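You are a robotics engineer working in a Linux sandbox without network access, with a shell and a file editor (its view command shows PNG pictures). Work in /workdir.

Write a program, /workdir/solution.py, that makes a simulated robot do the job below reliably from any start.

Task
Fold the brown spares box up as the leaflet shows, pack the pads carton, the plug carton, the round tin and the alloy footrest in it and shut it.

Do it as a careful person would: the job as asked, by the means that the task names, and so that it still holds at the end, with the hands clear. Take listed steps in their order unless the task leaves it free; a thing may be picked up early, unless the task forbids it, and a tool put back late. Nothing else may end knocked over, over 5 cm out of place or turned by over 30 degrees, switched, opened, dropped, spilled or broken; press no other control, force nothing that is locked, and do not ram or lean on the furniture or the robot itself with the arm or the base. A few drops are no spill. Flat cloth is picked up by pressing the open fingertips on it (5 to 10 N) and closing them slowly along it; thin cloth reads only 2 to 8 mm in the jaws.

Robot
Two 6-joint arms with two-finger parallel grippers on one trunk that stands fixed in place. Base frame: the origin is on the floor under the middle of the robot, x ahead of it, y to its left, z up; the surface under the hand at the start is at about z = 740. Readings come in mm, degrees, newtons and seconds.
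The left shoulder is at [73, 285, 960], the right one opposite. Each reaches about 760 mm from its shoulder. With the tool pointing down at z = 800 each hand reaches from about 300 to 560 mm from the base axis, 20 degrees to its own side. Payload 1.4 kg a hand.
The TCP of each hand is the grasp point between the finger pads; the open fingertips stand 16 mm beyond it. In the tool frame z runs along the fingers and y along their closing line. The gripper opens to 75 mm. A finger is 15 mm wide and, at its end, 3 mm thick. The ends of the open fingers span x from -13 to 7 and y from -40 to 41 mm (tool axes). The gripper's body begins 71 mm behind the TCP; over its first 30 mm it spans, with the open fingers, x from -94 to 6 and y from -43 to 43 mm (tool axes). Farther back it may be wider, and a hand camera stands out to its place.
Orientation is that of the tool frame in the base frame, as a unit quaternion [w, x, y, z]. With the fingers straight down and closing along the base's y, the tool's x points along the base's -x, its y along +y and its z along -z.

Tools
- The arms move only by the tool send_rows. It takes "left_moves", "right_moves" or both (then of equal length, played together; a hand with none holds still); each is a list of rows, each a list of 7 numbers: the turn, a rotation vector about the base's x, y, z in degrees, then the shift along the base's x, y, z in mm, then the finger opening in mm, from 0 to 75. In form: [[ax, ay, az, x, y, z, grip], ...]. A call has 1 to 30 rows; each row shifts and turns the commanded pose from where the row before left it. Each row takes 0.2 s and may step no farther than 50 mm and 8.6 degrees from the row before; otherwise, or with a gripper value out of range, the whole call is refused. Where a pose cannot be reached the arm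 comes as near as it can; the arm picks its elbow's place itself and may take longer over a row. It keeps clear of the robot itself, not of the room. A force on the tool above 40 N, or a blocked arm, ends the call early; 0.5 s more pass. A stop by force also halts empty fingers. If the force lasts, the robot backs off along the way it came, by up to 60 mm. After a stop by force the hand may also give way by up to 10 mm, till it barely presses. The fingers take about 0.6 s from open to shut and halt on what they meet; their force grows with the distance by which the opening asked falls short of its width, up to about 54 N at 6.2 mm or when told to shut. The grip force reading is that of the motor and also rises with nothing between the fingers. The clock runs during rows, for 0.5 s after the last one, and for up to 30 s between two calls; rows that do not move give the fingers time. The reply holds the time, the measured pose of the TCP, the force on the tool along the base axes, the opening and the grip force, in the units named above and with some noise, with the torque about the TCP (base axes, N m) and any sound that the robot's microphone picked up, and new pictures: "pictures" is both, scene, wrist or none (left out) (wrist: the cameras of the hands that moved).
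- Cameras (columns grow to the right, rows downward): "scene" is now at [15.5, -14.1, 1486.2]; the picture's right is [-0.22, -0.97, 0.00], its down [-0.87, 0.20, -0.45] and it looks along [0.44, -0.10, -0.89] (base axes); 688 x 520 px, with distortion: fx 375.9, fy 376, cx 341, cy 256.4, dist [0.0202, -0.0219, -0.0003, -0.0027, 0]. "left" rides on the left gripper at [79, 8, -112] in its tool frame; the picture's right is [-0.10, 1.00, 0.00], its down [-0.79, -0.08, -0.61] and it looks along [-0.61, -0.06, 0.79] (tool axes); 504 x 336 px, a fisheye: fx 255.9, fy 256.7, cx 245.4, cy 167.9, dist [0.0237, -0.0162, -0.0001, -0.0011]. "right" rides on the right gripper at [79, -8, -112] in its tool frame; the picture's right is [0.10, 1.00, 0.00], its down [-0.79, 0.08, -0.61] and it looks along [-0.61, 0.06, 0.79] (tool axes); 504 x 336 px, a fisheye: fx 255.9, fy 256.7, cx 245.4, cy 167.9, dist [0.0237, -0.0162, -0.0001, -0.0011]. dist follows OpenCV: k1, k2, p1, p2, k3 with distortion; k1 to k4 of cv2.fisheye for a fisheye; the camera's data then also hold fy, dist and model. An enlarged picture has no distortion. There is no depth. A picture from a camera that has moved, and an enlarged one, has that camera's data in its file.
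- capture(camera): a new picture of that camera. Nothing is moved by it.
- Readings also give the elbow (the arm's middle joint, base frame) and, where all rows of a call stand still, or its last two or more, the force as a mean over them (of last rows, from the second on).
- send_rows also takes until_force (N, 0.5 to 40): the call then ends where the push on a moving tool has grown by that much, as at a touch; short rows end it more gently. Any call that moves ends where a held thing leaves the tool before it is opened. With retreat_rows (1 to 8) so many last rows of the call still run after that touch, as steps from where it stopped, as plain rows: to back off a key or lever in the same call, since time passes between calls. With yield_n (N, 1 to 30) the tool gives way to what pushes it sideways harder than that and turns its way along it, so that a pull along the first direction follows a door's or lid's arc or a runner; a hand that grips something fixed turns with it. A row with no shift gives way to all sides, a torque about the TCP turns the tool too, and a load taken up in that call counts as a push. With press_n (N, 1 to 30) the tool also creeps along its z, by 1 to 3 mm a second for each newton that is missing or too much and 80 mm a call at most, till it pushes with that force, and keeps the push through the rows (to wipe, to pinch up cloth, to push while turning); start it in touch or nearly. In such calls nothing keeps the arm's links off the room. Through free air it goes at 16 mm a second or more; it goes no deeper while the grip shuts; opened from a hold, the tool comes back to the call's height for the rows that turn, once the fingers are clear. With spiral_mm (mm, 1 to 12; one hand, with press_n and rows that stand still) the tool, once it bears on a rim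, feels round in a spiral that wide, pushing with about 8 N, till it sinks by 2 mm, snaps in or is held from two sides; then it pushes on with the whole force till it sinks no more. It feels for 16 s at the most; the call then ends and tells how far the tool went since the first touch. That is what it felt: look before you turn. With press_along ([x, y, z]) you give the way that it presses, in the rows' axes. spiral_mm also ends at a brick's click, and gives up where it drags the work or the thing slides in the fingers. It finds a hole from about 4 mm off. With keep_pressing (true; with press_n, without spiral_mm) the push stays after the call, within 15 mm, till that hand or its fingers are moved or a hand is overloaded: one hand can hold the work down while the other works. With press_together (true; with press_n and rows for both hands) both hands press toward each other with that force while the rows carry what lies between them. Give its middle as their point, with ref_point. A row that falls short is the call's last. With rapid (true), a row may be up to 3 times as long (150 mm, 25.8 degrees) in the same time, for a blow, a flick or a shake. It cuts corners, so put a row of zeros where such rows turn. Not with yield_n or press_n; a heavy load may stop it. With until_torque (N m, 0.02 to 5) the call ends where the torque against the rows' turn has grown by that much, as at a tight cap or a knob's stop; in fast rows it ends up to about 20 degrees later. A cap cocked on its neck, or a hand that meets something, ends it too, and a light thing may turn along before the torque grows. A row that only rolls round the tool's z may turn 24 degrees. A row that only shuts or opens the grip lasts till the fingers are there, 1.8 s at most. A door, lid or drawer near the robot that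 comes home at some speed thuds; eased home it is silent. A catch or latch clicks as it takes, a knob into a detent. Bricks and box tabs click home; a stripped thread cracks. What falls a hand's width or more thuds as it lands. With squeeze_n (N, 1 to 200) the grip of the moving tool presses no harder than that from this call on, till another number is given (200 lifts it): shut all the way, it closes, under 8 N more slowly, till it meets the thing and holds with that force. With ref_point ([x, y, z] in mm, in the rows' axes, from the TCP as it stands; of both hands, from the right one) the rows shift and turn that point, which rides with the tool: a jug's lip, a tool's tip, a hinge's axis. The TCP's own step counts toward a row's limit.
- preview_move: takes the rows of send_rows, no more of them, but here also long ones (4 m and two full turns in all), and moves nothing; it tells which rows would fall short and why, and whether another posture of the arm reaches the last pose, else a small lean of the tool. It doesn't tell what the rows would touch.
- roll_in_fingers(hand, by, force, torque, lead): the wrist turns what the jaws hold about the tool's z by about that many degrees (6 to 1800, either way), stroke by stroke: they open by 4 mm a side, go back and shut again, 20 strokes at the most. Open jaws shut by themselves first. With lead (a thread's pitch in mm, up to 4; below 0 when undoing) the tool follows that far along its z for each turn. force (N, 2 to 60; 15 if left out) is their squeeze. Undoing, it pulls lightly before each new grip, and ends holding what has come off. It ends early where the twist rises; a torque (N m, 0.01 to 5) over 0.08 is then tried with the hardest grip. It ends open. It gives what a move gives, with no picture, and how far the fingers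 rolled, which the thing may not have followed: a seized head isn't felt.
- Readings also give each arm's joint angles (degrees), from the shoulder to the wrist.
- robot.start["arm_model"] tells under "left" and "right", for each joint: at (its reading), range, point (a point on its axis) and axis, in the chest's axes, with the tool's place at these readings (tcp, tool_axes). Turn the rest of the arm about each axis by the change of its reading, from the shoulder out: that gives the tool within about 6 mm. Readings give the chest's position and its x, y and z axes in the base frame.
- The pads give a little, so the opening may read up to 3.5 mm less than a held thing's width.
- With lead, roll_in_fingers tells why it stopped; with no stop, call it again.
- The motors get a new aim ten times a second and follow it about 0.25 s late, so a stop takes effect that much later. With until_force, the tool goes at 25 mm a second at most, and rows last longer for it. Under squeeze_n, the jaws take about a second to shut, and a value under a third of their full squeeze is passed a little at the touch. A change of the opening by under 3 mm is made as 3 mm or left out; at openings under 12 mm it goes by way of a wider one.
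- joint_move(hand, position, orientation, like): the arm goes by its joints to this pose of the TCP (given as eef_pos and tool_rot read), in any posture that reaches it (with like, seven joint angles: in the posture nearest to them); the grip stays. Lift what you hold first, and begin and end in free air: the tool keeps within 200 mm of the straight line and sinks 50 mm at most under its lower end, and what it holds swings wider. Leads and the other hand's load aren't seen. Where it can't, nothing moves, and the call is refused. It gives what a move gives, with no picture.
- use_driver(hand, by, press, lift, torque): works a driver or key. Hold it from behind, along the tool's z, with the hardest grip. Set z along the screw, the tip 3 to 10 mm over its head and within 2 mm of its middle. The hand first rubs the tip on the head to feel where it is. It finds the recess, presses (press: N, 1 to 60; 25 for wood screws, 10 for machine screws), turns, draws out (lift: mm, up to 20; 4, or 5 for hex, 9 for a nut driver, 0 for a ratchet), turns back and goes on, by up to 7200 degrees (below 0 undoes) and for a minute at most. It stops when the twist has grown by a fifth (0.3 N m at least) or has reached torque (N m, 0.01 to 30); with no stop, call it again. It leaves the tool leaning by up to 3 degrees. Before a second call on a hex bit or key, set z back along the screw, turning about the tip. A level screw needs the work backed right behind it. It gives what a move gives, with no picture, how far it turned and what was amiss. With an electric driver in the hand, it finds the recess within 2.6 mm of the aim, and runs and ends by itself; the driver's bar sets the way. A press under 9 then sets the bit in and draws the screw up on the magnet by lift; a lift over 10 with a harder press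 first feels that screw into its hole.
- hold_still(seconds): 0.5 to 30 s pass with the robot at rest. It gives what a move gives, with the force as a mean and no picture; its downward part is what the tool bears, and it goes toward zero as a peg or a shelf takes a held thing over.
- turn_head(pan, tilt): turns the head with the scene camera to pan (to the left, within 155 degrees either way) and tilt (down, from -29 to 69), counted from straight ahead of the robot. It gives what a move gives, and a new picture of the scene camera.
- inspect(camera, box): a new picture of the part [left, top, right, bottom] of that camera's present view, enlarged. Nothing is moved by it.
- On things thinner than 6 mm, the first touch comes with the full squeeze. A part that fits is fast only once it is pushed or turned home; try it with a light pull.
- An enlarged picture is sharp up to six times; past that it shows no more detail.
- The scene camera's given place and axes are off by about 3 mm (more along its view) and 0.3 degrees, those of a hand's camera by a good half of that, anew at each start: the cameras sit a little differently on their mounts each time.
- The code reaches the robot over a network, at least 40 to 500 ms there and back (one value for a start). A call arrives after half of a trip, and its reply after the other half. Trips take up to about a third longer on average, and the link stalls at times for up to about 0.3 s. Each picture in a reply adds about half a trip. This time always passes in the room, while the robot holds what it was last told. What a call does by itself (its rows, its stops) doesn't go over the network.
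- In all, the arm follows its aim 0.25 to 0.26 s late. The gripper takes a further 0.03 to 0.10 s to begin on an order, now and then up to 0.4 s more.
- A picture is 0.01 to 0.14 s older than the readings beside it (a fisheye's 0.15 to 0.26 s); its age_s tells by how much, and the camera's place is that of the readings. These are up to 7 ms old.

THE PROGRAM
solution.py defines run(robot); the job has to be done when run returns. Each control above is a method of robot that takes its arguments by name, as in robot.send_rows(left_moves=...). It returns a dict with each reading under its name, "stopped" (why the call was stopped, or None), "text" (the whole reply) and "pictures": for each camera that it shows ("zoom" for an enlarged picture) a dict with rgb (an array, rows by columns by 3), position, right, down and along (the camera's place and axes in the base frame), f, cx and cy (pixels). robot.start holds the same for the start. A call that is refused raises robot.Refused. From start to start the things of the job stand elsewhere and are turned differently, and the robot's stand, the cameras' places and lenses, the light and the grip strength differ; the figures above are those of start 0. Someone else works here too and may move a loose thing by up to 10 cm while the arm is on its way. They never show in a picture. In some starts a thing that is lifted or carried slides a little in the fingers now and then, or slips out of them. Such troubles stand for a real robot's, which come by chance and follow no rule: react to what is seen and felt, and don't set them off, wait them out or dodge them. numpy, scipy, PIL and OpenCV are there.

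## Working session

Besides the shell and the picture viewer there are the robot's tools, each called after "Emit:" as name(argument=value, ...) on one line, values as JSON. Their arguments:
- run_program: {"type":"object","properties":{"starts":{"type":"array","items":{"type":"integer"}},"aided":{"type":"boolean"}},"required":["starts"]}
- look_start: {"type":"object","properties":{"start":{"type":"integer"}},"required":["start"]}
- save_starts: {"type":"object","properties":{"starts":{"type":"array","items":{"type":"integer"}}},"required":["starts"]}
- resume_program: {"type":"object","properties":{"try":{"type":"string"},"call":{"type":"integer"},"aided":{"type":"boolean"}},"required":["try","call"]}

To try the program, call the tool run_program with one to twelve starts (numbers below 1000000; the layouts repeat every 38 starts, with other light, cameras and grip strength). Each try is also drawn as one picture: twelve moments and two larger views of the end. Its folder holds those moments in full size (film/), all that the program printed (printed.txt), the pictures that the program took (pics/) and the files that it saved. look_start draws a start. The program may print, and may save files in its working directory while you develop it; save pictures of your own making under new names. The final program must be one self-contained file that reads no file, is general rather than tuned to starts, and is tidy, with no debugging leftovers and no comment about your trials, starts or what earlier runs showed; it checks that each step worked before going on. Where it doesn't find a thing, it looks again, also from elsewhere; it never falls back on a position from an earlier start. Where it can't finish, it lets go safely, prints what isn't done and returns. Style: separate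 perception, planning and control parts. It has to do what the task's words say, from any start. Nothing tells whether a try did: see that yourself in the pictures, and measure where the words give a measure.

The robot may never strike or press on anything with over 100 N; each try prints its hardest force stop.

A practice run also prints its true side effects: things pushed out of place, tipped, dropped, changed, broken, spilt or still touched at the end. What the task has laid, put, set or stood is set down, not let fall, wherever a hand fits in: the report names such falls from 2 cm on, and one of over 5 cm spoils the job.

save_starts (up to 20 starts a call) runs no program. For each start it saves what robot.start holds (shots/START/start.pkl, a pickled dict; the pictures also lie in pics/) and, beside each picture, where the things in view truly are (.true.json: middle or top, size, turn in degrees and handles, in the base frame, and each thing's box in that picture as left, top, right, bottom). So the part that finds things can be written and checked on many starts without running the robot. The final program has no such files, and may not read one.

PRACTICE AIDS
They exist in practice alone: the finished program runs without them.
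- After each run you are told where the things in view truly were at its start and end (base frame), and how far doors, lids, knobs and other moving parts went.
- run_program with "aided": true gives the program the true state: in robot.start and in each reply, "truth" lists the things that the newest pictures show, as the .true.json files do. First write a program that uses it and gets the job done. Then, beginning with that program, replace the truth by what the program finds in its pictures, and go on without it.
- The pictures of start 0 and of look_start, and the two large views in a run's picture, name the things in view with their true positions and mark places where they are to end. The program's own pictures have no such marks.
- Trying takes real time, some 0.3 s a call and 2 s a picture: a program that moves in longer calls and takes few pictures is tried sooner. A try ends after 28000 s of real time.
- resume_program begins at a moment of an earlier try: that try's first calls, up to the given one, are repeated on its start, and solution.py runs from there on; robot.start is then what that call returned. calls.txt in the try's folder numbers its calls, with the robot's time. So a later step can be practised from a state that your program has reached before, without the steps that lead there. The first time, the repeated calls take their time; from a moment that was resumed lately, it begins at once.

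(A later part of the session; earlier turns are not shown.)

```bash
cd /workdir && ls -la . lib exp tmp | head -120 && wc -l lib/*.py exp/common.py
```

```text
.:
total 120
drwxr-xr-x 10 agent agent  4096 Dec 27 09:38 .
drwxr-xr-x 22 root  root   4096 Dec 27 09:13 ..
drwxr-xr-x  2 agent agent  4096 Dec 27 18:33 __pycache__
drwxr-xr-x  2 agent agent  4096 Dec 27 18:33 exp
drwxr-xr-x  2 agent agent  4096 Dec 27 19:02 lib
drwxr-xr-x  2 agent agent  4096 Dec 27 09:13 pics
drwxr-xr-x 84 agent agent  4096 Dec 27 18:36 runs
drwxr-xr-x 40 agent agent  4096 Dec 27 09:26 shots
-rw-r--r--  1 agent agent 79435 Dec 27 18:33 solution.py
drwxr-xr-x  3 agent agent  4096 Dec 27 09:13 start0
drwxr-xr-x  3 agent agent  4096 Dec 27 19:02 tmp

exp:
total 100
drwxr-xr-x  2 agent agent 4096 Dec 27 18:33 .
drwxr-xr-x 10 agent agent 4096 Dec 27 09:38 ..
-rw-r--r--  1 agent agent 1920 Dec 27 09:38 cal.py
-rw-r--r--  1 agent agent 1990 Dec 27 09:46 cal2.py
-rw-r--r--  1 agent agent 6161 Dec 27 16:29 common.py
-rw-r--r--  1 agent agent 1816 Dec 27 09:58 e1.py
-rw-r--r--  1 agent agent  961 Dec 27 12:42 e10.py
-rw-r--r--  1 agent agent 1749 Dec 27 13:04 e11.py
-rw-r--r--  1 agent agent 2215 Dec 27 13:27 e12.py
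-rw-r--r--  1 agent agent 1797 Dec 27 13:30 e13.py
-rw-r--r--  1 agent agent  722 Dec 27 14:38 e14.py
-rw-r--r--  1 agent agent 1705 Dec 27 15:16 e15.py
-rw-r--r--  1 agent agent 2672 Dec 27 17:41 e16.py
-rw-r--r--  1 agent agent  417 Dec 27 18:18 e17.py
-rw-r--r--  1 agent agent 1399 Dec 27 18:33 e18.py
-rw-r--r--  1 agent agent 1929 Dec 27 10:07 e2.py
-rw-r--r--  1 agent agent 2987 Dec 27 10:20 e3.py
-rw-r--r--  1 agent agent 4685 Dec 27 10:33 e4.py
-rw-r--r--  1 agent agent 1110 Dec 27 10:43 e5.py
-rw-r--r--  1 agent agent 1086 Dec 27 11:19 e6.py
-rw-r--r--  1 agent agent 1490 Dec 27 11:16 e7.py
-rw-r--r--  1 agent agent 1082 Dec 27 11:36 e8.py
-rw-r--r--  1 agent agent 1097 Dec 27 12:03 e9.py

lib:
total 124
drwxr-xr-x  2 agent agent  4096 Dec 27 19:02 .
drwxr-xr-x 10 agent agent  4096 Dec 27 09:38 ..
-rw-r--r--  1 agent agent 10407 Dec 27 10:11 a_geom.py
-rw-r--r--  1 agent agent  7104 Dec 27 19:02 b_model.py
-rw-r--r--  1 agent agent 17392 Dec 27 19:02 c_vision.py
-rw-r--r--  1 agent agent 14129 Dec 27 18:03 d_control.py
-rw-r--r--  1 agent agent  7859 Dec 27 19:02 e_eyes.py
-rw-r--r--  1 agent agent 13011 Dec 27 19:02 f_plan.py
-rw-r--r--  1 agent agent  8711 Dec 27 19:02 g_hands.py
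-rw-r--r--  1 agent agent 12800 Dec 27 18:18 h_fold.py
-rw-r--r--  1 agent agent  6905 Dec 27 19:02 i_pack.py

tmp:
total 9728
drwxr-xr-x  3 agent agent    4096 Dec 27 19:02 .
drwxr-xr-x 10 agent agent    4096 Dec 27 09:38 ..
-rw-r--r--  1 agent agent     755 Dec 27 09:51 an3.py
-rw-r--r--  1 agent agent     520 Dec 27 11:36 an4.py
-rw-r--r--  1 agent agent    1876 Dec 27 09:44 an_cal.py
-rw-r--r--  1 agent agent    1779 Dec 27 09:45 an_cal2.py
-rwxr-xr-x  1 agent agent     356 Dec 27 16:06 build.sh
-rwxr-xr-x  1 agent agent     300 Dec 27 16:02 c.sh
-rw-r--r--  1 agent agent   70202 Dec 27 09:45 cal.pkl
-rw-r--r--  1 agent agent    1239 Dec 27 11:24 dev.py
-rw-r--r--  1 agent agent    6118 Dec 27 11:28 f_plan_old.py
-rw-r--r--  1 agent agent    4979 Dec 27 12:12 f_plan_sweep.py
-rw-r--r--  1 agent agent    4018 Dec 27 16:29 fake.py
-rw-r--r--  1 agent agent    5737 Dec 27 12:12 g_hands_sweep.py
-rw-r--r--  1 agent agent     998 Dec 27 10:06 hv.py
-rw-r--r--  1 agent agent     925 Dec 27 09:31 kin.py
-rw-r--r--  1 agent agent     256 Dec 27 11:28 lay.py
-rwxr-xr-x  1 agent agent     230 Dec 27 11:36 lg.sh
drwxr-xr-x  2 agent agent    4096 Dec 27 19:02 lib_054
-rw-r--r--  1 agent agent  904264 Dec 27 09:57 m0.png
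-rw-r--r--  1 agent agent  904660 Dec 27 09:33 m1.png
-rw-r--r--  1 agent agent 2892769 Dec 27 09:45 m31.png
-rw-r--r--  1 agent agent 2989794 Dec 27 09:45 m35.png
-rw-r--r--  1 agent agent     621 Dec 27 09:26 mont.py
-rw-r--r--  1 agent agent  321643 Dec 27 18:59 o.png
-rw-r--r--  1 agent agent 1693184 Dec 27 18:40 o2.png
-rw-r--r--  1 agent agent    1273 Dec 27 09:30 ortho.py
-rw-r--r--  1 agent agent     666 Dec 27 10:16 pics.py
-rw-r--r--  1 agent agent     917 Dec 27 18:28 r1.py
-rw-r--r--  1 agent agent    1744 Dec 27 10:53 reach.py
-rwxr-xr-x  1 agent agent     331 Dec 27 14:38 s.sh
-rw-r--r--  1 agent agent    1980 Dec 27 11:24 search2.py
-rwxr-xr-x  1 agent agent     255 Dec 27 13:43 sh.sh
-rw-r--r--  1 agent agent     585 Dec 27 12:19 t1.py
-rw-r--r--  1 agent agent     527 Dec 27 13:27 t2.py
-rw-r--r--  1 agent agent     784 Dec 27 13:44 t3.py
-rw-r--r--  1 agent agent    1029 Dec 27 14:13 t5.py
-rw-r--r--  1 agent agent     998 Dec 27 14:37 t6.py
-rw-r--r--  1 agent agent    1024 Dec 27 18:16 t7.py
-rw-r--r--  1 agent agent     543 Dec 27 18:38 v1.py
-rw-r--r--  1 agent agent     920 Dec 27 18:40 v2.py
-rw-r--r--  1 agent agent    1478 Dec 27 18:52 v3.py
-rw-r--r--  1 agent agent     505 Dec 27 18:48 v4.py
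-rw-r--r--  1 agent agent     718 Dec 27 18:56 v5.py
-rw-r--r--  1 agent agent    1264 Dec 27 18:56 v6.py
-rw-r--r--  1 agent agent    1471 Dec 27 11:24 viz.py
   256 lib/a_geom.py
   162 lib/b_model.py
   317 lib/c_vision.py
   284 lib/d_control.py
   151 lib/e_eyes.py
   244 lib/f_plan.py
   161 lib/g_hands.py
   199 lib/h_fold.py
   134 lib/i_pack.py
    90 exp/common.py
  1998 total
```

```bash
cd /workdir && cat lib/a_geom.py lib/b_model.py
```

```text
import cv2
import numpy as np
from scipy.linalg import block_diag
from scipy.optimize import nnls
from scipy.spatial import ConvexHull
from scipy.spatial.transform import Rotation

# ======================================================================
# Geometry: frames, arm kinematics, cameras (mm and degrees throughout)
# ======================================================================

TABLE_Z = 740.0
X, Y, Z = np.eye(3)


def vec(*values):
    return np.array(values, float)


def unit(v):
    return np.asarray(v, float) / np.linalg.norm(v)


def wrap(angle):
    return (angle + 180.0) % 360.0 - 180.0


def sind(angle):
    return np.sin(np.radians(angle))


def cosd(angle):
    return np.cos(np.radians(angle))


def turn(axis, angle=1.0):
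    """Rotation matrix of the rotation vector axis * angle."""
    return cv2.Rodrigues(np.radians(np.asarray(axis, float) * angle))[0]


def rotvec(matrix):
    return Rotation.from_matrix(matrix).as_rotvec(degrees=True)


def frame(rot=None, pos=(0, 0, 0)):
    pose = np.eye(4)
    if rot is not None:
        pose[:3, :3] = rot
    pose[:3, 3] = pos
    return pose


def inverse(pose):
    return frame(pose[:3, :3].T, -pose[:3, :3].T @ pose[:3, 3])


def apply(pose, points):
    return np.asarray(points, float) @ pose[:3, :3].T + pose[:3, 3]


def about(point, axis, angle):
    """The rigid motion that turns about a line."""
    rot = turn(axis, angle)
    return frame(rot, np.asarray(point, float) - rot @ np.asarray(point, float))


def blend(a, b, share):
    rot = turn(rotvec(b[:3, :3] @ a[:3, :3].T), share) @ a[:3, :3]
    return frame(rot, a[:3, 3] + share * (b[:3, 3] - a[:3, 3]))


def distance(a, b):
    """Shift and turn between two poses."""
    return np.linalg.norm(b[:3, 3] - a[:3, 3]), np.linalg.norm(rotvec(b[:3, :3] @ a[:3, :3].T))


class Kinematics:
    """Closed-form model of one arm, built from the robot's own description."""

    JOINTS = (0, 1, 3, 4, 5, 6)
    HOME = vec(0, 0, 90, 0, 90, 0)

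    def __init__(self, model, chest):
        points = [vec(*model["point"][j]) + chest for j in self.JOINTS]
        axes = [unit(model["axis"][j]) for j in self.JOINTS]
        tool = frame(np.array(model["tool_axes"], float).T, vec(*model["tcp"]) + chest)
        for n, j in enumerate(self.JOINTS):
            motion = about(points[n], axes[n], self.HOME[n] - model["at"][j])
            for k in range(n + 1, 6):
                points[k], axes[k] = apply(motion, points[k]), motion[:3, :3] @ axes[k]
            tool = motion @ tool
        self.points, self.axes = np.array(points), np.round(axes)
        self.tool = frame(np.round(tool[:3, :3]), tool[:3, 3])
        self.limits = np.array([model["range"][j] for j in self.JOINTS], float)
        self.base = self.points[0]
        self.wrist = vec(self.points[4][0], self.base[1], self.points[5][2])
        self.wrist_in_tool = apply(inverse(self.tool), self.wrist)

    def links(self, q):
        motions, motion = [], np.eye(4)
        for point, axis, angle in zip(self.points, self.axes, q - self.HOME):
            motion = motion @ about(point, axis, angle)
            motions.append(motion)
        return motions

    def forward(self, q):
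        return self.links(q)[-1] @ self.tool

    def jacobian(self, q):
        """Tool shift (mm) and turn (degrees) per degree of each joint."""
        motions = self.links(q)
        tcp = (motions[-1] @ self.tool)[:3, 3]
        columns = []
        for motion, point, axis in zip(motions, self.points, self.axes):
            axis = motion[:3, :3] @ axis
            columns.append(np.r_[np.radians(np.cross(axis, tcp - apply(motion, point))), axis])
        return np.array(columns).T

    def solve(self, pose):
        """Elbow-up joint angles for a tool pose, and the margin to the nearest limit (below 0: out of reach)."""
        wrist = apply(pose, self.wrist_in_tool) - self.base
        yaw = np.degrees(np.arctan2(wrist[1], wrist[0]))
        rot = turn(Z, -yaw) @ pose[:3, :3]
        side = np.degrees(np.arcsin(np.clip(rot[1, 2], -1, 1)))
        pitch = wrap(np.degrees(np.arctan2(-rot[2, 2], rot[0, 2])) - 45) + 45
        roll = (turn(Y, pitch) @ turn(Z, side)).T @ rot @ self.tool[:3, :3].T
        roll = np.degrees(np.arctan2(roll[2, 1], roll[1, 1]))
        shoulder = self.points[1] - self.base
        upper, fore = self.points[2] - self.points[1], self.points[3] - self.points[2]
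        link = self.wrist[0] - self.points[3][0]
        out = np.hypot(wrist[0], wrist[1]) - link * cosd(pitch) - shoulder[0]
        up = wrist[2] + link * sind(pitch) - shoulder[2]
        a, b, c = upper[2], np.hypot(fore[0], fore[2]), np.hypot(out, up)
        reach = min(c, a + b - 1e-3)
        bend = np.degrees(np.arccos(np.clip((reach ** 2 - a * a - b * b) / (2 * a * b), -1, 1)))
        q2 = np.degrees(np.arctan2(out, up) - np.arctan2(b * sind(bend), a + b * cosd(bend)))
        q3 = bend + np.degrees(np.arctan2(fore[2], fore[0]))
        q = vec(yaw * self.axes[0][2], q2, q3, wrap(pitch - q2 - q3 + 90),
                90 + side * self.axes[4][2], roll * self.axes[5][0])
        margin = min((q - self.limits[:, 0]).min(), (self.limits[:, 1] - q).min(), (a + b - c) / 2)
        return q, margin


class View:
    """A picture with its camera; pose is the camera's frame (right, down, along) in the world."""

    def __init__(self, data):
        self.rgb = np.asarray(data["rgb"])
        axes = np.array([data["right"], data["down"], data["along"]], float).T
        self.given = frame(Rotation.from_matrix(axes).as_matrix(), data["position"])
        self.pose = self.given
        self.focal = vec(data["f"], data.get("fy", data["f"]))
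        self.centre = vec(data["cx"], data["cy"])
        self.model = data.get("model")
        self.dist = np.asarray(data.get("dist", np.zeros(5)), float)
        self.size = vec(self.rgb.shape[1], self.rgb.shape[0])

    def project(self, points, pose=None):
        local = apply(inverse(self.pose if pose is None else pose), points)
        x, y, z = local[..., 0], local[..., 1], local[..., 2]
        k = self.dist
        if self.model == "fisheye":
            radius = np.maximum(np.hypot(x, y), 1e-9)
            t = np.arctan2(radius, z)
            t2 = np.minimum(t, 1.4) ** 2
            scale = t * (1 + t2 * (k[0] + t2 * (k[1] + t2 * (k[2] + t2 * k[3])))) / radius
            a, b = x * scale, y * scale
        else:
            z = np.maximum(z, 1.0)
            a, b = x / z, y / z
            r2 = np.minimum(a * a + b * b, 2.5)
            gain = 1 + r2 * (k[0] + r2 * (k[1] + r2 * k[4]))
            a, b = (a * gain + 2 * k[2] * a * b + k[3] * (r2 + 2 * a * a),
                    b * gain + k[2] * (r2 + 2 * b * b) + 2 * k[3] * a * b)
        return np.stack([a, b], -1) * self.focal + self.centre

    def rays(self, pixels):
        """Unit directions in the world of the given pixels."""
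        flat = ((np.asarray(pixels, float) - self.centre) / self.focal).reshape(-1, 1, 2)
        if self.model == "fisheye":
            flat = cv2.fisheye.undistortPoints(flat, np.eye(3), self.dist[:4])
        else:
            flat = cv2.undistortPoints(flat, np.eye(3), self.dist)
        rays = np.c_[flat.reshape(-1, 2), np.ones(len(flat))] @ self.pose[:3, :3].T
        return rays / np.linalg.norm(rays, axis=1, keepdims=True)

    def inside(self, pixels, border=0):
        ok = np.all((pixels >= border) & (pixels <= self.size - 1 - border), axis=-1)
        if self.model == "fisheye":
            ok &= np.linalg.norm((pixels - self.centre) / self.focal, axis=-1) < 1.03
        return ok

    def sample(self, image, pixels):
        pixels = np.asarray(pixels, np.float32)
        shape = pixels.shape[:-1]
        grid = pixels.reshape(-1, shape[-1], 2)
        values = cv2.remap(image, grid[..., 0].copy(), grid[..., 1].copy(), cv2.INTER_LINEAR,
                           borderMode=cv2.BORDER_REPLICATE)
        return values.reshape(shape + image.shape[2:])


def corners(xs, ys, zs):
    return [(x, y, z) for x in xs for y in ys for z in zs]


def hand_parts(opening):
    """The hand as convex point sets in the tool frame: two fingers, body, wrist, camera."""
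    fingers = []
    for s in (-1, 1):
        inner = s * opening / 2
        fingers.append(corners((-3, 6), (inner, inner + 3 * s), (16,))
                       + corners((-60, 8), (inner, inner + 22 * s), (-55,))
                       + corners((-92, 8), (inner, inner + 22 * s), (-71,)))
    return [np.array(part, float) for part in fingers + [
        corners((-94, 8), (-52, 52), (-66, -101)),
        corners((-78, -10), (-34, 34), (-101, -200)),
        corners((68, 100), (-22, 22), (-106, -138)) + corners((-12,), (-8, 8), (-112, -130))]]


def gap(a, b):
    """Distance between two convex point sets; 0 if they overlap."""
    points = (a[:, None] - b[None]).reshape(-1, 3)
    weights = nnls(np.vstack([points.T, np.full(len(points), 1e4)]), vec(0, 0, 0, 1e4), maxiter=2000)[0]
    return np.linalg.norm(weights @ points)


def clearance(these, those, enough=60.0):
    """Least distance between two lists of convex point sets, up to enough."""
    for a in these:
        for b in those:
            if np.maximum(a.min(0) - b.max(0), b.min(0) - a.max(0)).max() < enough:
                enough = min(enough, gap(a, b))
    return enough


def hidden_by(hulls, points, eye, margin):
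    """Which points lie behind any of the convex point sets, as seen from the eye."""
    hidden = np.zeros(len(points), bool)
    for hull in hulls:
        planes = ConvexHull(hull).equations
        start = planes[:, :3] @ eye + planes[:, 3] - margin
        rate = (points - eye) @ planes[:, :3].T
        share = -start / np.where(np.abs(rate) < 1e-9, 1e-9, rate)
        enter = np.where(rate < 0, share, 0).max(1)
        leave = np.where(rate >= 0, share, 1).min(1)
        hidden |= enter < np.minimum(leave, 1)
    return hidden


def arm_parts(kin, q):
    """Upper arm, forearm and wrist motors as convex point sets in the world."""
    motions, p = kin.links(q), kin.points
    parts = ((1, p[1], corners((-38, 38), (-42, 42), (-30, 300))),
             (2, p[2], corners((-35,), (-42, 42), (-35, 95)) + corners((280,), (-38, 38), (25, 95))),
             (3, p[3], corners((-35, 105), (-38, 38), (-35, 90))))
    return [apply(motions[link], origin + np.array(points, float)) for link, origin, points in parts]


# ======================================================================
# The blank. Box frame: origin under the floor's middle, y towards the lid
# ======================================================================

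CARD = 2.8


class Panel:
    """A rigid panel of the flat blank; a positive fold lifts it off the bench."""

    def __init__(self, parent, outline, outward=(0, 0), offset=0.0):
        self.parent = parent
        self.outline = np.array(outline, float)
        self.outward = vec(*outward, 0)
        self.hinge = self.outward * offset + Z * CARD / 2
        self.axis = np.cross(self.outward, Z)
        self.depth = (self.outline @ self.outward[:2]).max() - offset


def symmetric(half):
    return list(half) + [(-x, y) for x, y in reversed(half)]


def make_panels():
    """The panels of the flat blank; each outline's last edge is its own crease."""
    panels = {
        "floor": Panel(None, symmetric([(91.5, -86.6), (91.5, 86.6)])),
        "front": Panel("floor", symmetric([(91.5, -86.6), (91.5, -89.5), (93.2, -95), (93.2, -139.7)]),
                       (0, -1), 86.6),
        "top": Panel("front", symmetric([(89.2, -139.7), (89.0, -146.4)]), (0, -1), 139.7),
        "inner": Panel("top", symmetric([(89.0, -146.4), (86.6, -197.3), (68.8, -197.3), (66.8, -200.2),
                                         (35.2, -200.2), (33.2, -197.3)]), (0, -1), 146.4),
        "back": Panel("floor", symmetric([(91.5, 86.6), (91.5, 139.6)]), (0, 1), 86.6),
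        "lid": Panel("back", symmetric([(87.4, 139.6), (87.4, 145.7), (87.4, 294.5), (87.4, 302.0)]),
                     (0, 1), 139.6),
        "flap": Panel("lid", symmetric([(82.3, 302.0), (70.8, 346.0)]), (0, 1), 302.0),
    }
    for name, s in (("near", -1), ("far", 1)):
        panels[name] = Panel("floor", [(s * 91.5, -83.3), (s * 144.4, -83.3), (s * 144.4, 83.3), (s * 91.5, 83.3)],
                             (s, 0), 91.5)
        for end, e in (("front", -1), ("back", 1)):
            ear = [(94.6, 83.3), (94.6, 142.8), (132.5, 142.8), (142.3, 123.4), (142.3, 83.3)]
            panels[name + "_" + end] = Panel(name, [(s * x, e * y) for x, y in ear], (0, e), 83.3)
        wing = [(87.4, 145.7), (96, 147.5), (106, 154), (114.5, 163.5), (122.5, 176.5), (132, 195), (132, 276),
                (87.4, 294.5)]
        panels[name + "_wing"] = Panel("lid", [(s * x, y) for x, y in wing], (s, 0), 87.4)
    return panels


PANELS = make_panels()
SLOTS = [np.array([(s * 32.7, -77.5), (s * 69, -77.5), (s * 69, -82.2), (s * 32.7, -82.2)], float) for s in (-1, 1)]


class Box:
    """Where the blank lies (x, y, yaw) and how far each crease is folded."""

    def __init__(self, x, y, yaw, **folds):
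        self.state = dict({name: 0.0 for name in PANELS}, x=x, y=y, yaw=yaw, z=0.0, roll=0.0, pitch=0.0)
        self.state.update(folds)

    def changed(self, **values):
        return Box(**dict(self.state, **values))

    def __getitem__(self, key):
        return self.state[key]

    @property
    def pose(self):
        s = self.state
        return frame(turn(Z, s["yaw"]) @ turn(vec(s["roll"], s["pitch"], 0)), (s["x"], s["y"], TABLE_Z + s["z"]))

    def frames(self):
        """For each panel the motion from the flat blank's coordinates into the world."""
        frames = {}
        for name, panel in PANELS.items():
            if panel.parent is None:
                frames[name] = self.pose
            else:
                frames[name] = frames[panel.parent] @ about(panel.hinge, panel.axis, self.state[name])
        return frames

    def slabs(self, names=PANELS):
        """The panels as convex point sets in the world."""
        frames = self.frames()
        return [apply(frames[n], [(x, y, z) for x, y in PANELS[n].outline for z in (0, CARD)]) for n in names]

    def holds(self, point):
        """Whether the point lies over the floor, within the walls."""
        return bool(np.all(np.abs(apply(inverse(self.pose), point)[..., :2]) < (88, 82)))


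def carried(name):
    """A panel and all those that hang on it."""
    return [name] + [n for child, panel in PANELS.items() if panel.parent == name for n in carried(child)]


# ======================================================================
# The things to pack, and the leaflet
# ======================================================================

def rectangle(x0, x1, y0, y1):
    return np.array([(x0, y0), (x1, y0), (x1, y1), (x0, y1)], float)


def circle(radius, x=0.0):
    return np.array([(x + radius * cosd(a), radius * sind(a)) for a in range(0, 360, 15)])


def sides(loop):
    return list(zip(loop, np.roll(loop, -1, 0)))


class Kind:
    """What a thing looks like from above, x along its length: its edges and printed lines, the patch in which it has
    its own shade, and the height at which these lie."""

    def __init__(self, name, size, level, lines, shade=None, patch=None):
        self.name, self.size, self.level, self.round = name, vec(*size), level, size[0] == size[1]
        self.lines, self.shade, self.patch = np.array(lines, float), shade, patch


BAND = np.array([(-41, -8), (41, 5.5), (41, 12.5), (-41, -1)])
PADS = Kind("pads carton", (82, 48, 21), 21, sides(rectangle(-40.5, 40.5, -23.8, 23.8)) + sides(BAND)[::2], "red", BAND)
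PLUG = Kind("plug carton", (85, 26, 20), 20,
            sides(rectangle(-42.5, 42.5, -13, 13)) + [((-25.3, -13), (-25.3, 13)), ((-20, 3), (36, 3))],
            "yellow", rectangle(-42.5, -25.3, -13, 13))
TIN = Kind("round tin", (48, 48, 20), 20, sides(circle(24)) + sides(circle(19.3)) + sides(circle(16.3)))
FOOTREST = Kind("alloy footrest", (96, 20, 20), 18,
                sides(rectangle(-48, -29.5, -9.5, 9.5)) + sides(circle(3.8, -38.7))
                + [((x, -5), (x, 5)) for x in np.arange(-26, 47, 3.0)], "ribbed", rectangle(-28, 47, -10, 10))
KINDS = {kind.name: kind for kind in (PADS, PLUG, TIN, FOOTREST)}


class Thing:
    """One of the things to pack, as it lies on the bench or in the box."""

    def __init__(self, kind, x, y, yaw, floor=0.0):
        self.kind, self.place, self.yaw = kind, vec(x, y, TABLE_Z + floor), yaw

    @property
    def pose(self):
        return frame(turn(Z, self.yaw), self.place)

    def turned(self, yaw):
        return Thing(self.kind, *self.place[:2], yaw, self.place[2] - TABLE_Z)

    def hull(self, beside=0.0):
        """As a convex point set, with this much more room on the sides that the jaws take it by."""
        x, y, height = self.kind.size * (0.5, 0.5, 1) + (beside / 2, beside, 0)
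        outline = circle(y)[::2] if self.kind.round else rectangle(-x, x, -y, y)
        return apply(self.pose, [(*point, z) for point in outline for z in (0, height)])

    def off(self, other):
        """By how many mm it lies off another place, counting its turn at its ends."""
        swing = 0 if self.kind.round else sind(self.yaw - other.yaw) * self.kind.size[0] / 2
        return np.linalg.norm((self.place - other.place)[:2]) + abs(swing)


LEAFLET_WIDTH = 420.0
LEAFLET = np.array(corners((0, 185), (-210, 210), (0,)) + corners((92,), (-210, 210), (265,)), float)
```

```bash
cd /workdir && cat lib/c_vision.py
```

```text
# ======================================================================
# Perception: the box
# ======================================================================

def in_polygon(points, polygon):
    x, y = points[:, :1], points[:, 1:2]
    a, b = polygon, np.roll(polygon, -1, 0)
    dy = np.where(b[:, 1] == a[:, 1], 1e-9, b[:, 1] - a[:, 1])
    crossing = ((a[:, 1] > y) != (b[:, 1] > y)) & (x < a[:, 0] + (y - a[:, 1]) * (b[:, 0] - a[:, 0]) / dy)
    return crossing.sum(1) % 2 == 1


def panel_edges(spacing=4.0):
    """Points along the panels' edges: panel, place and outward normal."""
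    rows = []
    loops = [(n, panel.outline, 1) for n, panel in enumerate(PANELS.values())] + [(0, slot, -1) for slot in SLOTS]
    for n, loop, sense in loops:
        for a, b in sides(loop):
            length = np.linalg.norm(b - a)
            if length < 7:
                continue
            normal = vec(b[1] - a[1], a[0] - b[0]) / length
            if in_polygon(np.array([(a + b) / 2 + 0.1 * normal]), loop)[0]:
                normal = -normal
            for s in np.linspace(2.5, length - 2.5, int(length / spacing)):
                rows.append([n, *(a + (b - a) * s / length), *(sense * normal)])
    rows = np.array(rows)
    return rows[:, 0].astype(int), rows[:, 1:3], rows[:, 3:5]


EDGE_PANEL, EDGE_POINT, EDGE_NORMAL = panel_edges()


def cast(frames, eye, points):
    """For rays from the eye through the points: the first panel met (-1: none) and how far along (1: at the point)."""
    nearest, which = np.full(len(points), np.inf), np.full(len(points), -1)
    for n, (name, panel) in enumerate(PANELS.items()):
        back = inverse(frames[name])
        start, ends = apply(back, eye), apply(back, points)
        level = CARD if start[2] > CARD / 2 else 0.0
        share = (level - start[2]) / np.where(ends[:, 2] == start[2], 1e-9, ends[:, 2] - start[2])
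        hits = start[:2] + share[:, None] * (ends[:, :2] - start[:2])
        met = (share > 0) & (share < nearest) & in_polygon(hits, panel.outline)
        if panel.parent is None:
            met &= ~(in_polygon(hits, SLOTS[0]) | in_polygon(hits, SLOTS[1]))
        nearest[met], which[met] = share[met], n
    return which, nearest


def brownness(rgb):
    """High on the card, low on the bench, the robot and the leaflet."""
    r, g, b = cv2.split(cv2.GaussianBlur(rgb.astype(np.float32), (0, 0), 0.6))
    return (r - b) + 0.35 * g


def card_mask(rgb):
    r, g, b = cv2.split(cv2.GaussianBlur(rgb.astype(np.float32), (0, 0), 0.8))
    total = r + g + b + 20
    warm = (r - b) / total
    warm -= np.median(warm)
    return (warm > 0.055) & (g > 0.66 * r) & (g < 1.02 * r) & (b > 0.3 * g) & (total > 110)


def top_view(view, image, x_range, y_range, z, scale):
    """The picture laid onto a level plane: rows along x, columns along y, scale px per mm."""
    xs, ys = np.meshgrid(np.arange(*x_range, 1 / scale), np.arange(*y_range, 1 / scale), indexing="ij")
    pixels = view.project(np.stack([xs, ys, np.full_like(xs, z)], -1))
    return view.sample(image, pixels), view.inside(pixels)


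PLATE_SHADOW = 200.0


def shadow(box, eye, scale, half):
    """The box's outline as the eye sees it against the bench, drawn round its middle like a top view."""
    shape = np.zeros((2 * half + 1, 2 * half + 1), np.float32)
    for slab in box.slabs():
        points = eye + (slab - eye) * (TABLE_Z - eye[2]) / (slab[:, 2:] - eye[2]) - box.pose[:3, 3]
        cv2.fillConvexPoly(shape, cv2.convexHull(np.round(16 * (points[:, 1::-1] * scale + half)).astype(np.int32)), 1.0, shift=4)
    return shape


def find_box(view, box, yaws):
    """Match the outline of a box with these folds at each turn. Returns it, and the share of it that looks like card."""
    scale, x0, y0, half = 0.25, -300.0, -800.0, 100
    card, seen = top_view(view, card_mask(view.rgb).astype(np.float32), (x0, 1200), (y0, 1200), TABLE_Z, scale)
    seen[:int((PLATE_SHADOW - x0) * scale)] = False
    evidence = np.where(seen, 1.6 * card - 0.6, 0).astype(np.float32)
    best = None
    for yaw in yaws:
        shape = shadow(box.changed(yaw=yaw), view.pose[:3, 3], scale, half)
        rim = cv2.dilate(shape, np.ones((7, 7))) - shape
        _, score, _, (col, row) = cv2.minMaxLoc(cv2.matchTemplate(evidence, shape - rim, cv2.TM_CCORR))
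        if best is None or score > best[0]:
            patch = np.s_[row:row + 2 * half + 1, col:col + 2 * half + 1]
            share = (card[patch] * seen[patch] * shape).sum() / shape.sum()
            best = score, box.changed(x=x0 + (row + half) / scale, y=y0 + (col + half) / scale, yaw=yaw), share
    return best[1:]


def overhang(view, box):
    """How many square centimetres of card stand out beyond the outline that the box should have."""
    scale, half = 0.5, 200
    ranges = [(box[axis] - half / scale, box[axis] + (half + 0.5) / scale) for axis in "xy"]
    card = top_view(view, card_mask(view.rgb).astype(np.float32), *ranges, TABLE_Z, scale)[0] > 0.5
    shape = cv2.dilate(shadow(box, view.pose[:3, 3], scale, half), np.ones((5, 5)))
    labels = cv2.connectedComponents((card | (shape > 0)).astype(np.uint8))[1]
    beyond = ((labels == labels[half, half]) & (shape == 0)).astype(np.uint8)
    return cv2.morphologyEx(beyond, cv2.MORPH_OPEN, np.ones((2, 2))).sum() / scale ** 2 / 100


class Fit:
    """Fits the box's edges to a picture. free: the box's unknowns with their spreads;
    camera: the spreads (mm, degrees) of the camera's own pose, if that is unknown too."""

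    def __init__(self, view, box, free=None, camera=None, blocked=None, pivot=None, skip=()):
        self.view, self.start, self.blocked = view, box, blocked
        self.used = np.array([name not in skip for name in PANELS])[EDGE_PANEL]
        self.names = list(free or {})
        spreads = [free[name] for name in self.names]
        self.spreads = vec(*spreads, *(np.repeat(camera, 3) if camera else ()))
        self.values = np.zeros(len(self.spreads))
        self.pivot = view.pose[:3, 3] if pivot is None else pivot
        self.image = brownness(view.rgb)
        self.support, self.count, self.errors = 0.0, 0, self.spreads

    def unpack(self, values):
        box = self.start.changed(**{n: self.start[n] + v for n, v in zip(self.names, values)})
        rest = values[len(self.names):]
        if len(rest) == 0:
            return box, self.view.pose
        return box, frame(pos=rest[:3]) @ about(self.pivot, rest[3:], 1.0) @ self.view.pose

    @staticmethod
    def place(box, panels, points):
        frames = np.array(list(box.frames().values()))[panels]
        return np.einsum("nij,nj->ni", frames[:, :3, :3], points) + frames[:, :3, 3]

    def outline(self, box, camera):
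        """The edge points that show against the bench: panel, place on the blank, pixel, and normal in the picture."""
        frames, eye = box.frames(), camera[:3, 3]
        above = vec(*[apply(inverse(f), eye)[2] > CARD / 2 for f in frames.values()])
        local = np.c_[EDGE_POINT, CARD * above[EDGE_PANEL]]
        outward = np.c_[EDGE_NORMAL, np.zeros(len(local))]
        points = self.place(box, EDGE_PANEL, local)
        pixels = self.view.project(points, camera)
        along = self.view.project(self.place(box, EDGE_PANEL, local + np.cross(outward, Z)), camera) - pixels
        across = self.view.project(self.place(box, EDGE_PANEL, local + outward), camera) - pixels
        normals = along[:, ::-1] * (1, -1) / np.maximum(np.linalg.norm(along, axis=1, keepdims=True), 1e-6)
        width = (normals * across).sum(1)
        normals *= np.sign(width)[:, None]
        ok = self.used & self.view.inside(pixels, 4) & (np.abs(width) > 0.25 * np.linalg.norm(along, axis=1))
        ok &= cast(frames, eye, self.place(box, EDGE_PANEL, local - outward))[0] == EDGE_PANEL
        for step in (1.0, 4.0):
            ok &= cast(frames, eye, self.place(box, EDGE_PANEL, local + step * outward))[0] < 0
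        if self.blocked is not None:
            ok &= ~self.blocked(points, eye)
        return EDGE_PANEL[ok], local[ok], pixels[ok], normals[ok]

    def search(self, pixels, normals, reach):
        """Along each normal, the offset of the best step from card to bench, and its strength."""
        steps = np.arange(-reach - 2, reach + 2.01, 0.5)
        profile = self.view.sample(self.image, pixels[:, None] + steps[None, :, None] * normals[:, None])
        fall = profile[:, :-4] - profile[:, 4:]
        offsets = steps[2:-2]
        best = np.argmax((fall * np.exp(-0.5 * (offsets / (1.2 * reach)) ** 2))[:, 1:-1], axis=1) + 1
        rows = np.arange(len(best))
        left, mid, right = fall[rows, best - 1], fall[rows, best], fall[rows, best + 1]
        shift = np.clip((left - right) / np.minimum(2 * (left - 2 * mid + right), -1e-6), -1, 1)
        return offsets[best] + 0.5 * shift, mid

    def locate(self, shift, angle):
        """The slide of the box on the bench, within these bounds, that lays its outline best on the picture's edges."""
        panels, local, pixels, normals = self.outline(self.start, self.view.pose)
        if len(panels) < 8:
            return np.eye(4)
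        points, centre = self.place(self.start, panels, local), self.start.pose[:3, 3]
        width = 5.0 * self.view.focal[0] / np.median(np.linalg.norm(points - self.view.pose[:3, 3], axis=1))
        image = cv2.GaussianBlur(self.image, (0, 0), 0.3 * width)
        steps = np.arange(-shift, shift + 1, 4.0)
        slides = np.array([(x, y, 0) for x in steps for y in steps])
        best = None
        for yaw in np.arange(-angle, angle + 0.1, 1.5):
            pixels = self.view.project(apply(about(centre, Z, yaw), points[::2]) + slides[:, None])
            fall = self.view.sample(image, pixels - width * normals[::2]) - self.view.sample(image, pixels + width * normals[::2])
            scores = (np.clip(fall, -10, 25) * self.view.inside(pixels, 2)).mean(1) - 0.01 * np.linalg.norm(slides, axis=1)
            if best is None or scores.max() > best[0]:
                best = scores.max(), frame(pos=slides[scores.argmax()]) @ about(centre, Z, yaw)
        return best[1]

    def scan(self, name, angles):
        """The fold of one crease at which the edges that hang on it fit best."""
        box, camera = self.unpack(self.values)
        self.used = np.isin(EDGE_PANEL, [list(PANELS).index(n) for n in carried(name)])
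        scores = []
        for angle in angles:
            _, _, pixels, normals = self.outline(box.changed(**{name: angle}), camera)
            strength = self.search(pixels, normals, 2.5)[1] if len(pixels) else np.zeros(0)
            scores.append(np.clip(strength - 8, -8, 20).sum() - 0.1 * abs(angle - box[name]))
        return float(angles[np.argmax(scores)])

    def run(self, reach):
        """Refine, starting with a search of reach pixels to either side."""
        while True:
            box, camera = self.unpack(self.values)
            panels, local, pixels, normals = self.outline(box, camera)
            if len(panels) < 8:
                self.support, self.count = 0.0, 0
                break
            offsets, strength = self.search(pixels, normals, reach)
            strong = strength > max(6.0, 0.25 * np.percentile(strength, 80))
            slopes = []
            for nudge in 0.05 * np.eye(len(self.values)):
                other, eye = self.unpack(self.values + nudge)
                slopes.append(((self.view.project(self.place(other, panels, local), eye) - pixels) * normals).sum(1))
            slopes, step = np.array(slopes).T / 0.05, np.zeros(len(self.values))
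            for width in (0.6, 0.35, 0.25, 0.25):
                misses = offsets - slopes @ step
                weights = strong / (1 + (misses / (width * reach)) ** 2) ** 2 / max(1.0, 0.25 * reach) ** 2
                normal = slopes.T @ (weights[:, None] * slopes) + np.diag(self.spreads ** -2.0)
                step = np.linalg.solve(normal, slopes.T @ (weights * offsets) - self.values / self.spreads ** 2)
            self.values = self.values + step
            self.cov = np.linalg.inv(normal)
            self.errors = np.sqrt(np.diag(self.cov))
            self.good = strong & (np.abs(offsets - slopes @ step) < 1.5)
            self.panels, self.pixels = panels, pixels + offsets[:, None] * normals
            self.support, self.count = self.good.mean(), int(self.good.sum())
            if reach <= 3:
                break
            reach = max(3.0, 0.65 * reach)
        self.box, self.camera = self.unpack(self.values)
        return self


# ======================================================================
# Perception: the things to pack, and the leaflet
# ======================================================================

def features(rgb, scale):
    """Of a top view: each edge's direction as a doubled angle, and how red, yellow and ribbed it is."""
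    image = cv2.GaussianBlur(rgb.astype(np.float32), (0, 0), 0.5 * scale)
    logs = np.log(image + 25)
    dx, dy = (cv2.Sobel(logs, cv2.CV_32F, *order) * scale / 8 for order in ((0, 1), (1, 0)))
    energy = (dx * dx + dy * dy).mean(2) + 0.03 ** 2
    r, g, b = cv2.split(logs)
    return {"edges": np.dstack([(dy * dy - dx * dx).mean(2) / energy, -2 * (dx * dy).mean(2) / energy]),
            "red": np.clip(3 * (r - np.maximum(g, b) - 0.25), 0, 1), "yellow": np.clip(3 * (g - b - 0.45), 0, 1),
            "ribbed": cv2.GaussianBlur(np.clip(25 * np.sqrt(energy) - 0.85, 0, 1) * (np.abs(r - b) < 0.2), (0, 0), 2 * scale)}


def match(kind, maps, yaw, scale):
    """How well the thing's top, turned by yaw, fits each place of a top view (1 at best)."""
    half = int(scale * (np.hypot(*kind.size[:2]) / 2 + 2))

    def grid(points):
        return np.round(16 * (points @ turn(Z, yaw)[:2, :2].T * scale + half))[..., ::-1].astype(np.int32)
    edges = np.zeros((2 * half + 1, 2 * half + 1, 2), np.float32)
    for a, b in grid(kind.lines):
        angle = 2 * np.arctan2(*(b - a))
        cv2.line(edges, a.tolist(), b.tolist(), (np.cos(angle), np.sin(angle)), 1, shift=4)
    edges /= np.linalg.norm(edges, axis=2).sum()
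    scores = cv2.filter2D(maps["edges"][..., 0], -1, edges[..., 0]) + cv2.filter2D(maps["edges"][..., 1], -1, edges[..., 1])
    if kind.shade is None:
        return scores
    patch = cv2.fillPoly(np.zeros(edges.shape[:2], np.float32), [grid(kind.patch)], 1.0, shift=4)
    return scores * (0.3 + 0.7 * cv2.filter2D(maps[kind.shade], -1, patch / patch.sum()))


def find_thing(view, kind, x_range, y_range, allowed):
    """Search the area at every turn, then refine. Returns the Thing and how well it fits."""
    yaws, scale = np.arange(-180, 180, 5.0), 1.0
    for _ in range(2):
        x0, y0 = x_range[0] - 55, y_range[0] - 55
        rgb, seen = top_view(view, view.rgb, (x0, x_range[1] + 55), (y0, y_range[1] + 55), TABLE_Z + kind.level, scale)
        maps, best = features(rgb, scale), None
        maps["edges"] *= seen[..., None]
        xs, ys = x0 + np.indices(seen.shape)[0] / scale, y0 + np.indices(seen.shape)[1] / scale
        ok = (x_range[0] <= xs) & (xs <= x_range[1]) & (y_range[0] <= ys) & (ys <= y_range[1]) & allowed(xs, ys)
        for yaw in [0.0] if kind.round else yaws:
            scores = match(kind, maps, yaw, scale) * ok
            at = np.unravel_index(scores.argmax(), scores.shape)
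            if best is None or scores[at] > best[1]:
                best = Thing(kind, xs[at], ys[at], yaw), float(scores[at])
        x, y, _ = best[0].place
        x_range, y_range, yaws, scale = (x - 4, x + 4), (y - 4, y + 4), best[0].yaw + np.arange(-6, 6.1, 1.0), 2.0
    return best


def find_bench(view):
    """The x of the bench's front edge (or of the plate that hides it) and the y of its right end."""
    x0, y0 = PLATE_SHADOW + 15, -620.0
    grey = np.log(top_view(view, view.rgb, (x0, 760), (y0, -100), TABLE_Z, 0.5)[0].mean(2) + 25)
    grey = cv2.GaussianBlur(grey, (0, 0), 1.0)
    across = np.percentile(np.abs(grey[50:, 3:] - grey[50:, :-3]), 65, axis=0)[:150]
    end = across.argmax() if across.max() > 0.06 else 0
    along = np.percentile(np.abs(grey[3:, end + 5:] - grey[:-3, end + 5:]), 25, axis=1)[:70]
    edge = np.nonzero(along > 0.08)[0]
    return x0 + (2 * edge[-1] if len(edge) else 0), y0 + 2 * end + 3


def find_leaflet(view):
    """The leaflet, found by the long white edge on which it stands, as a list of convex point sets: empty if it isn't near."""
    scale, x0, y0, half = 0.25, 200.0, -500.0, 65
    rgb, _ = top_view(view, view.rgb, (x0, 1100), (y0, 900), TABLE_Z, scale)
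    white = np.clip(rgb.min(2) / np.percentile(view.rgb.min(2), 97) * 4 - 2, 0, 1).astype(np.float32)
    best = None
    for yaw in np.arange(-35, 36, 1.0):
        shape = np.zeros((2 * half + 1, 2 * half + 1), np.float32)
        for (front, back, wider), value in (((-16, 16, 25), -1.0), ((0, 16, 0), 1.0)):
            loop = rectangle(front, back, -LEAFLET_WIDTH / 2 - wider, LEAFLET_WIDTH / 2 + wider) @ turn(Z, yaw)[:2, :2].T
            cv2.fillPoly(shape, [np.round(16 * (loop * scale + half))[:, ::-1].astype(np.int32)], value, shift=4)
        _, score, _, (col, row) = cv2.minMaxLoc(cv2.filter2D(white, -1, shape / (shape > 0).sum()))
        if best is None or score > best[0]:
            best = score, frame(turn(Z, yaw), (x0 + row / scale, y0 + col / scale, TABLE_Z))
    return [apply(best[1], LEAFLET)] if best[0] > 0.5 else []
```

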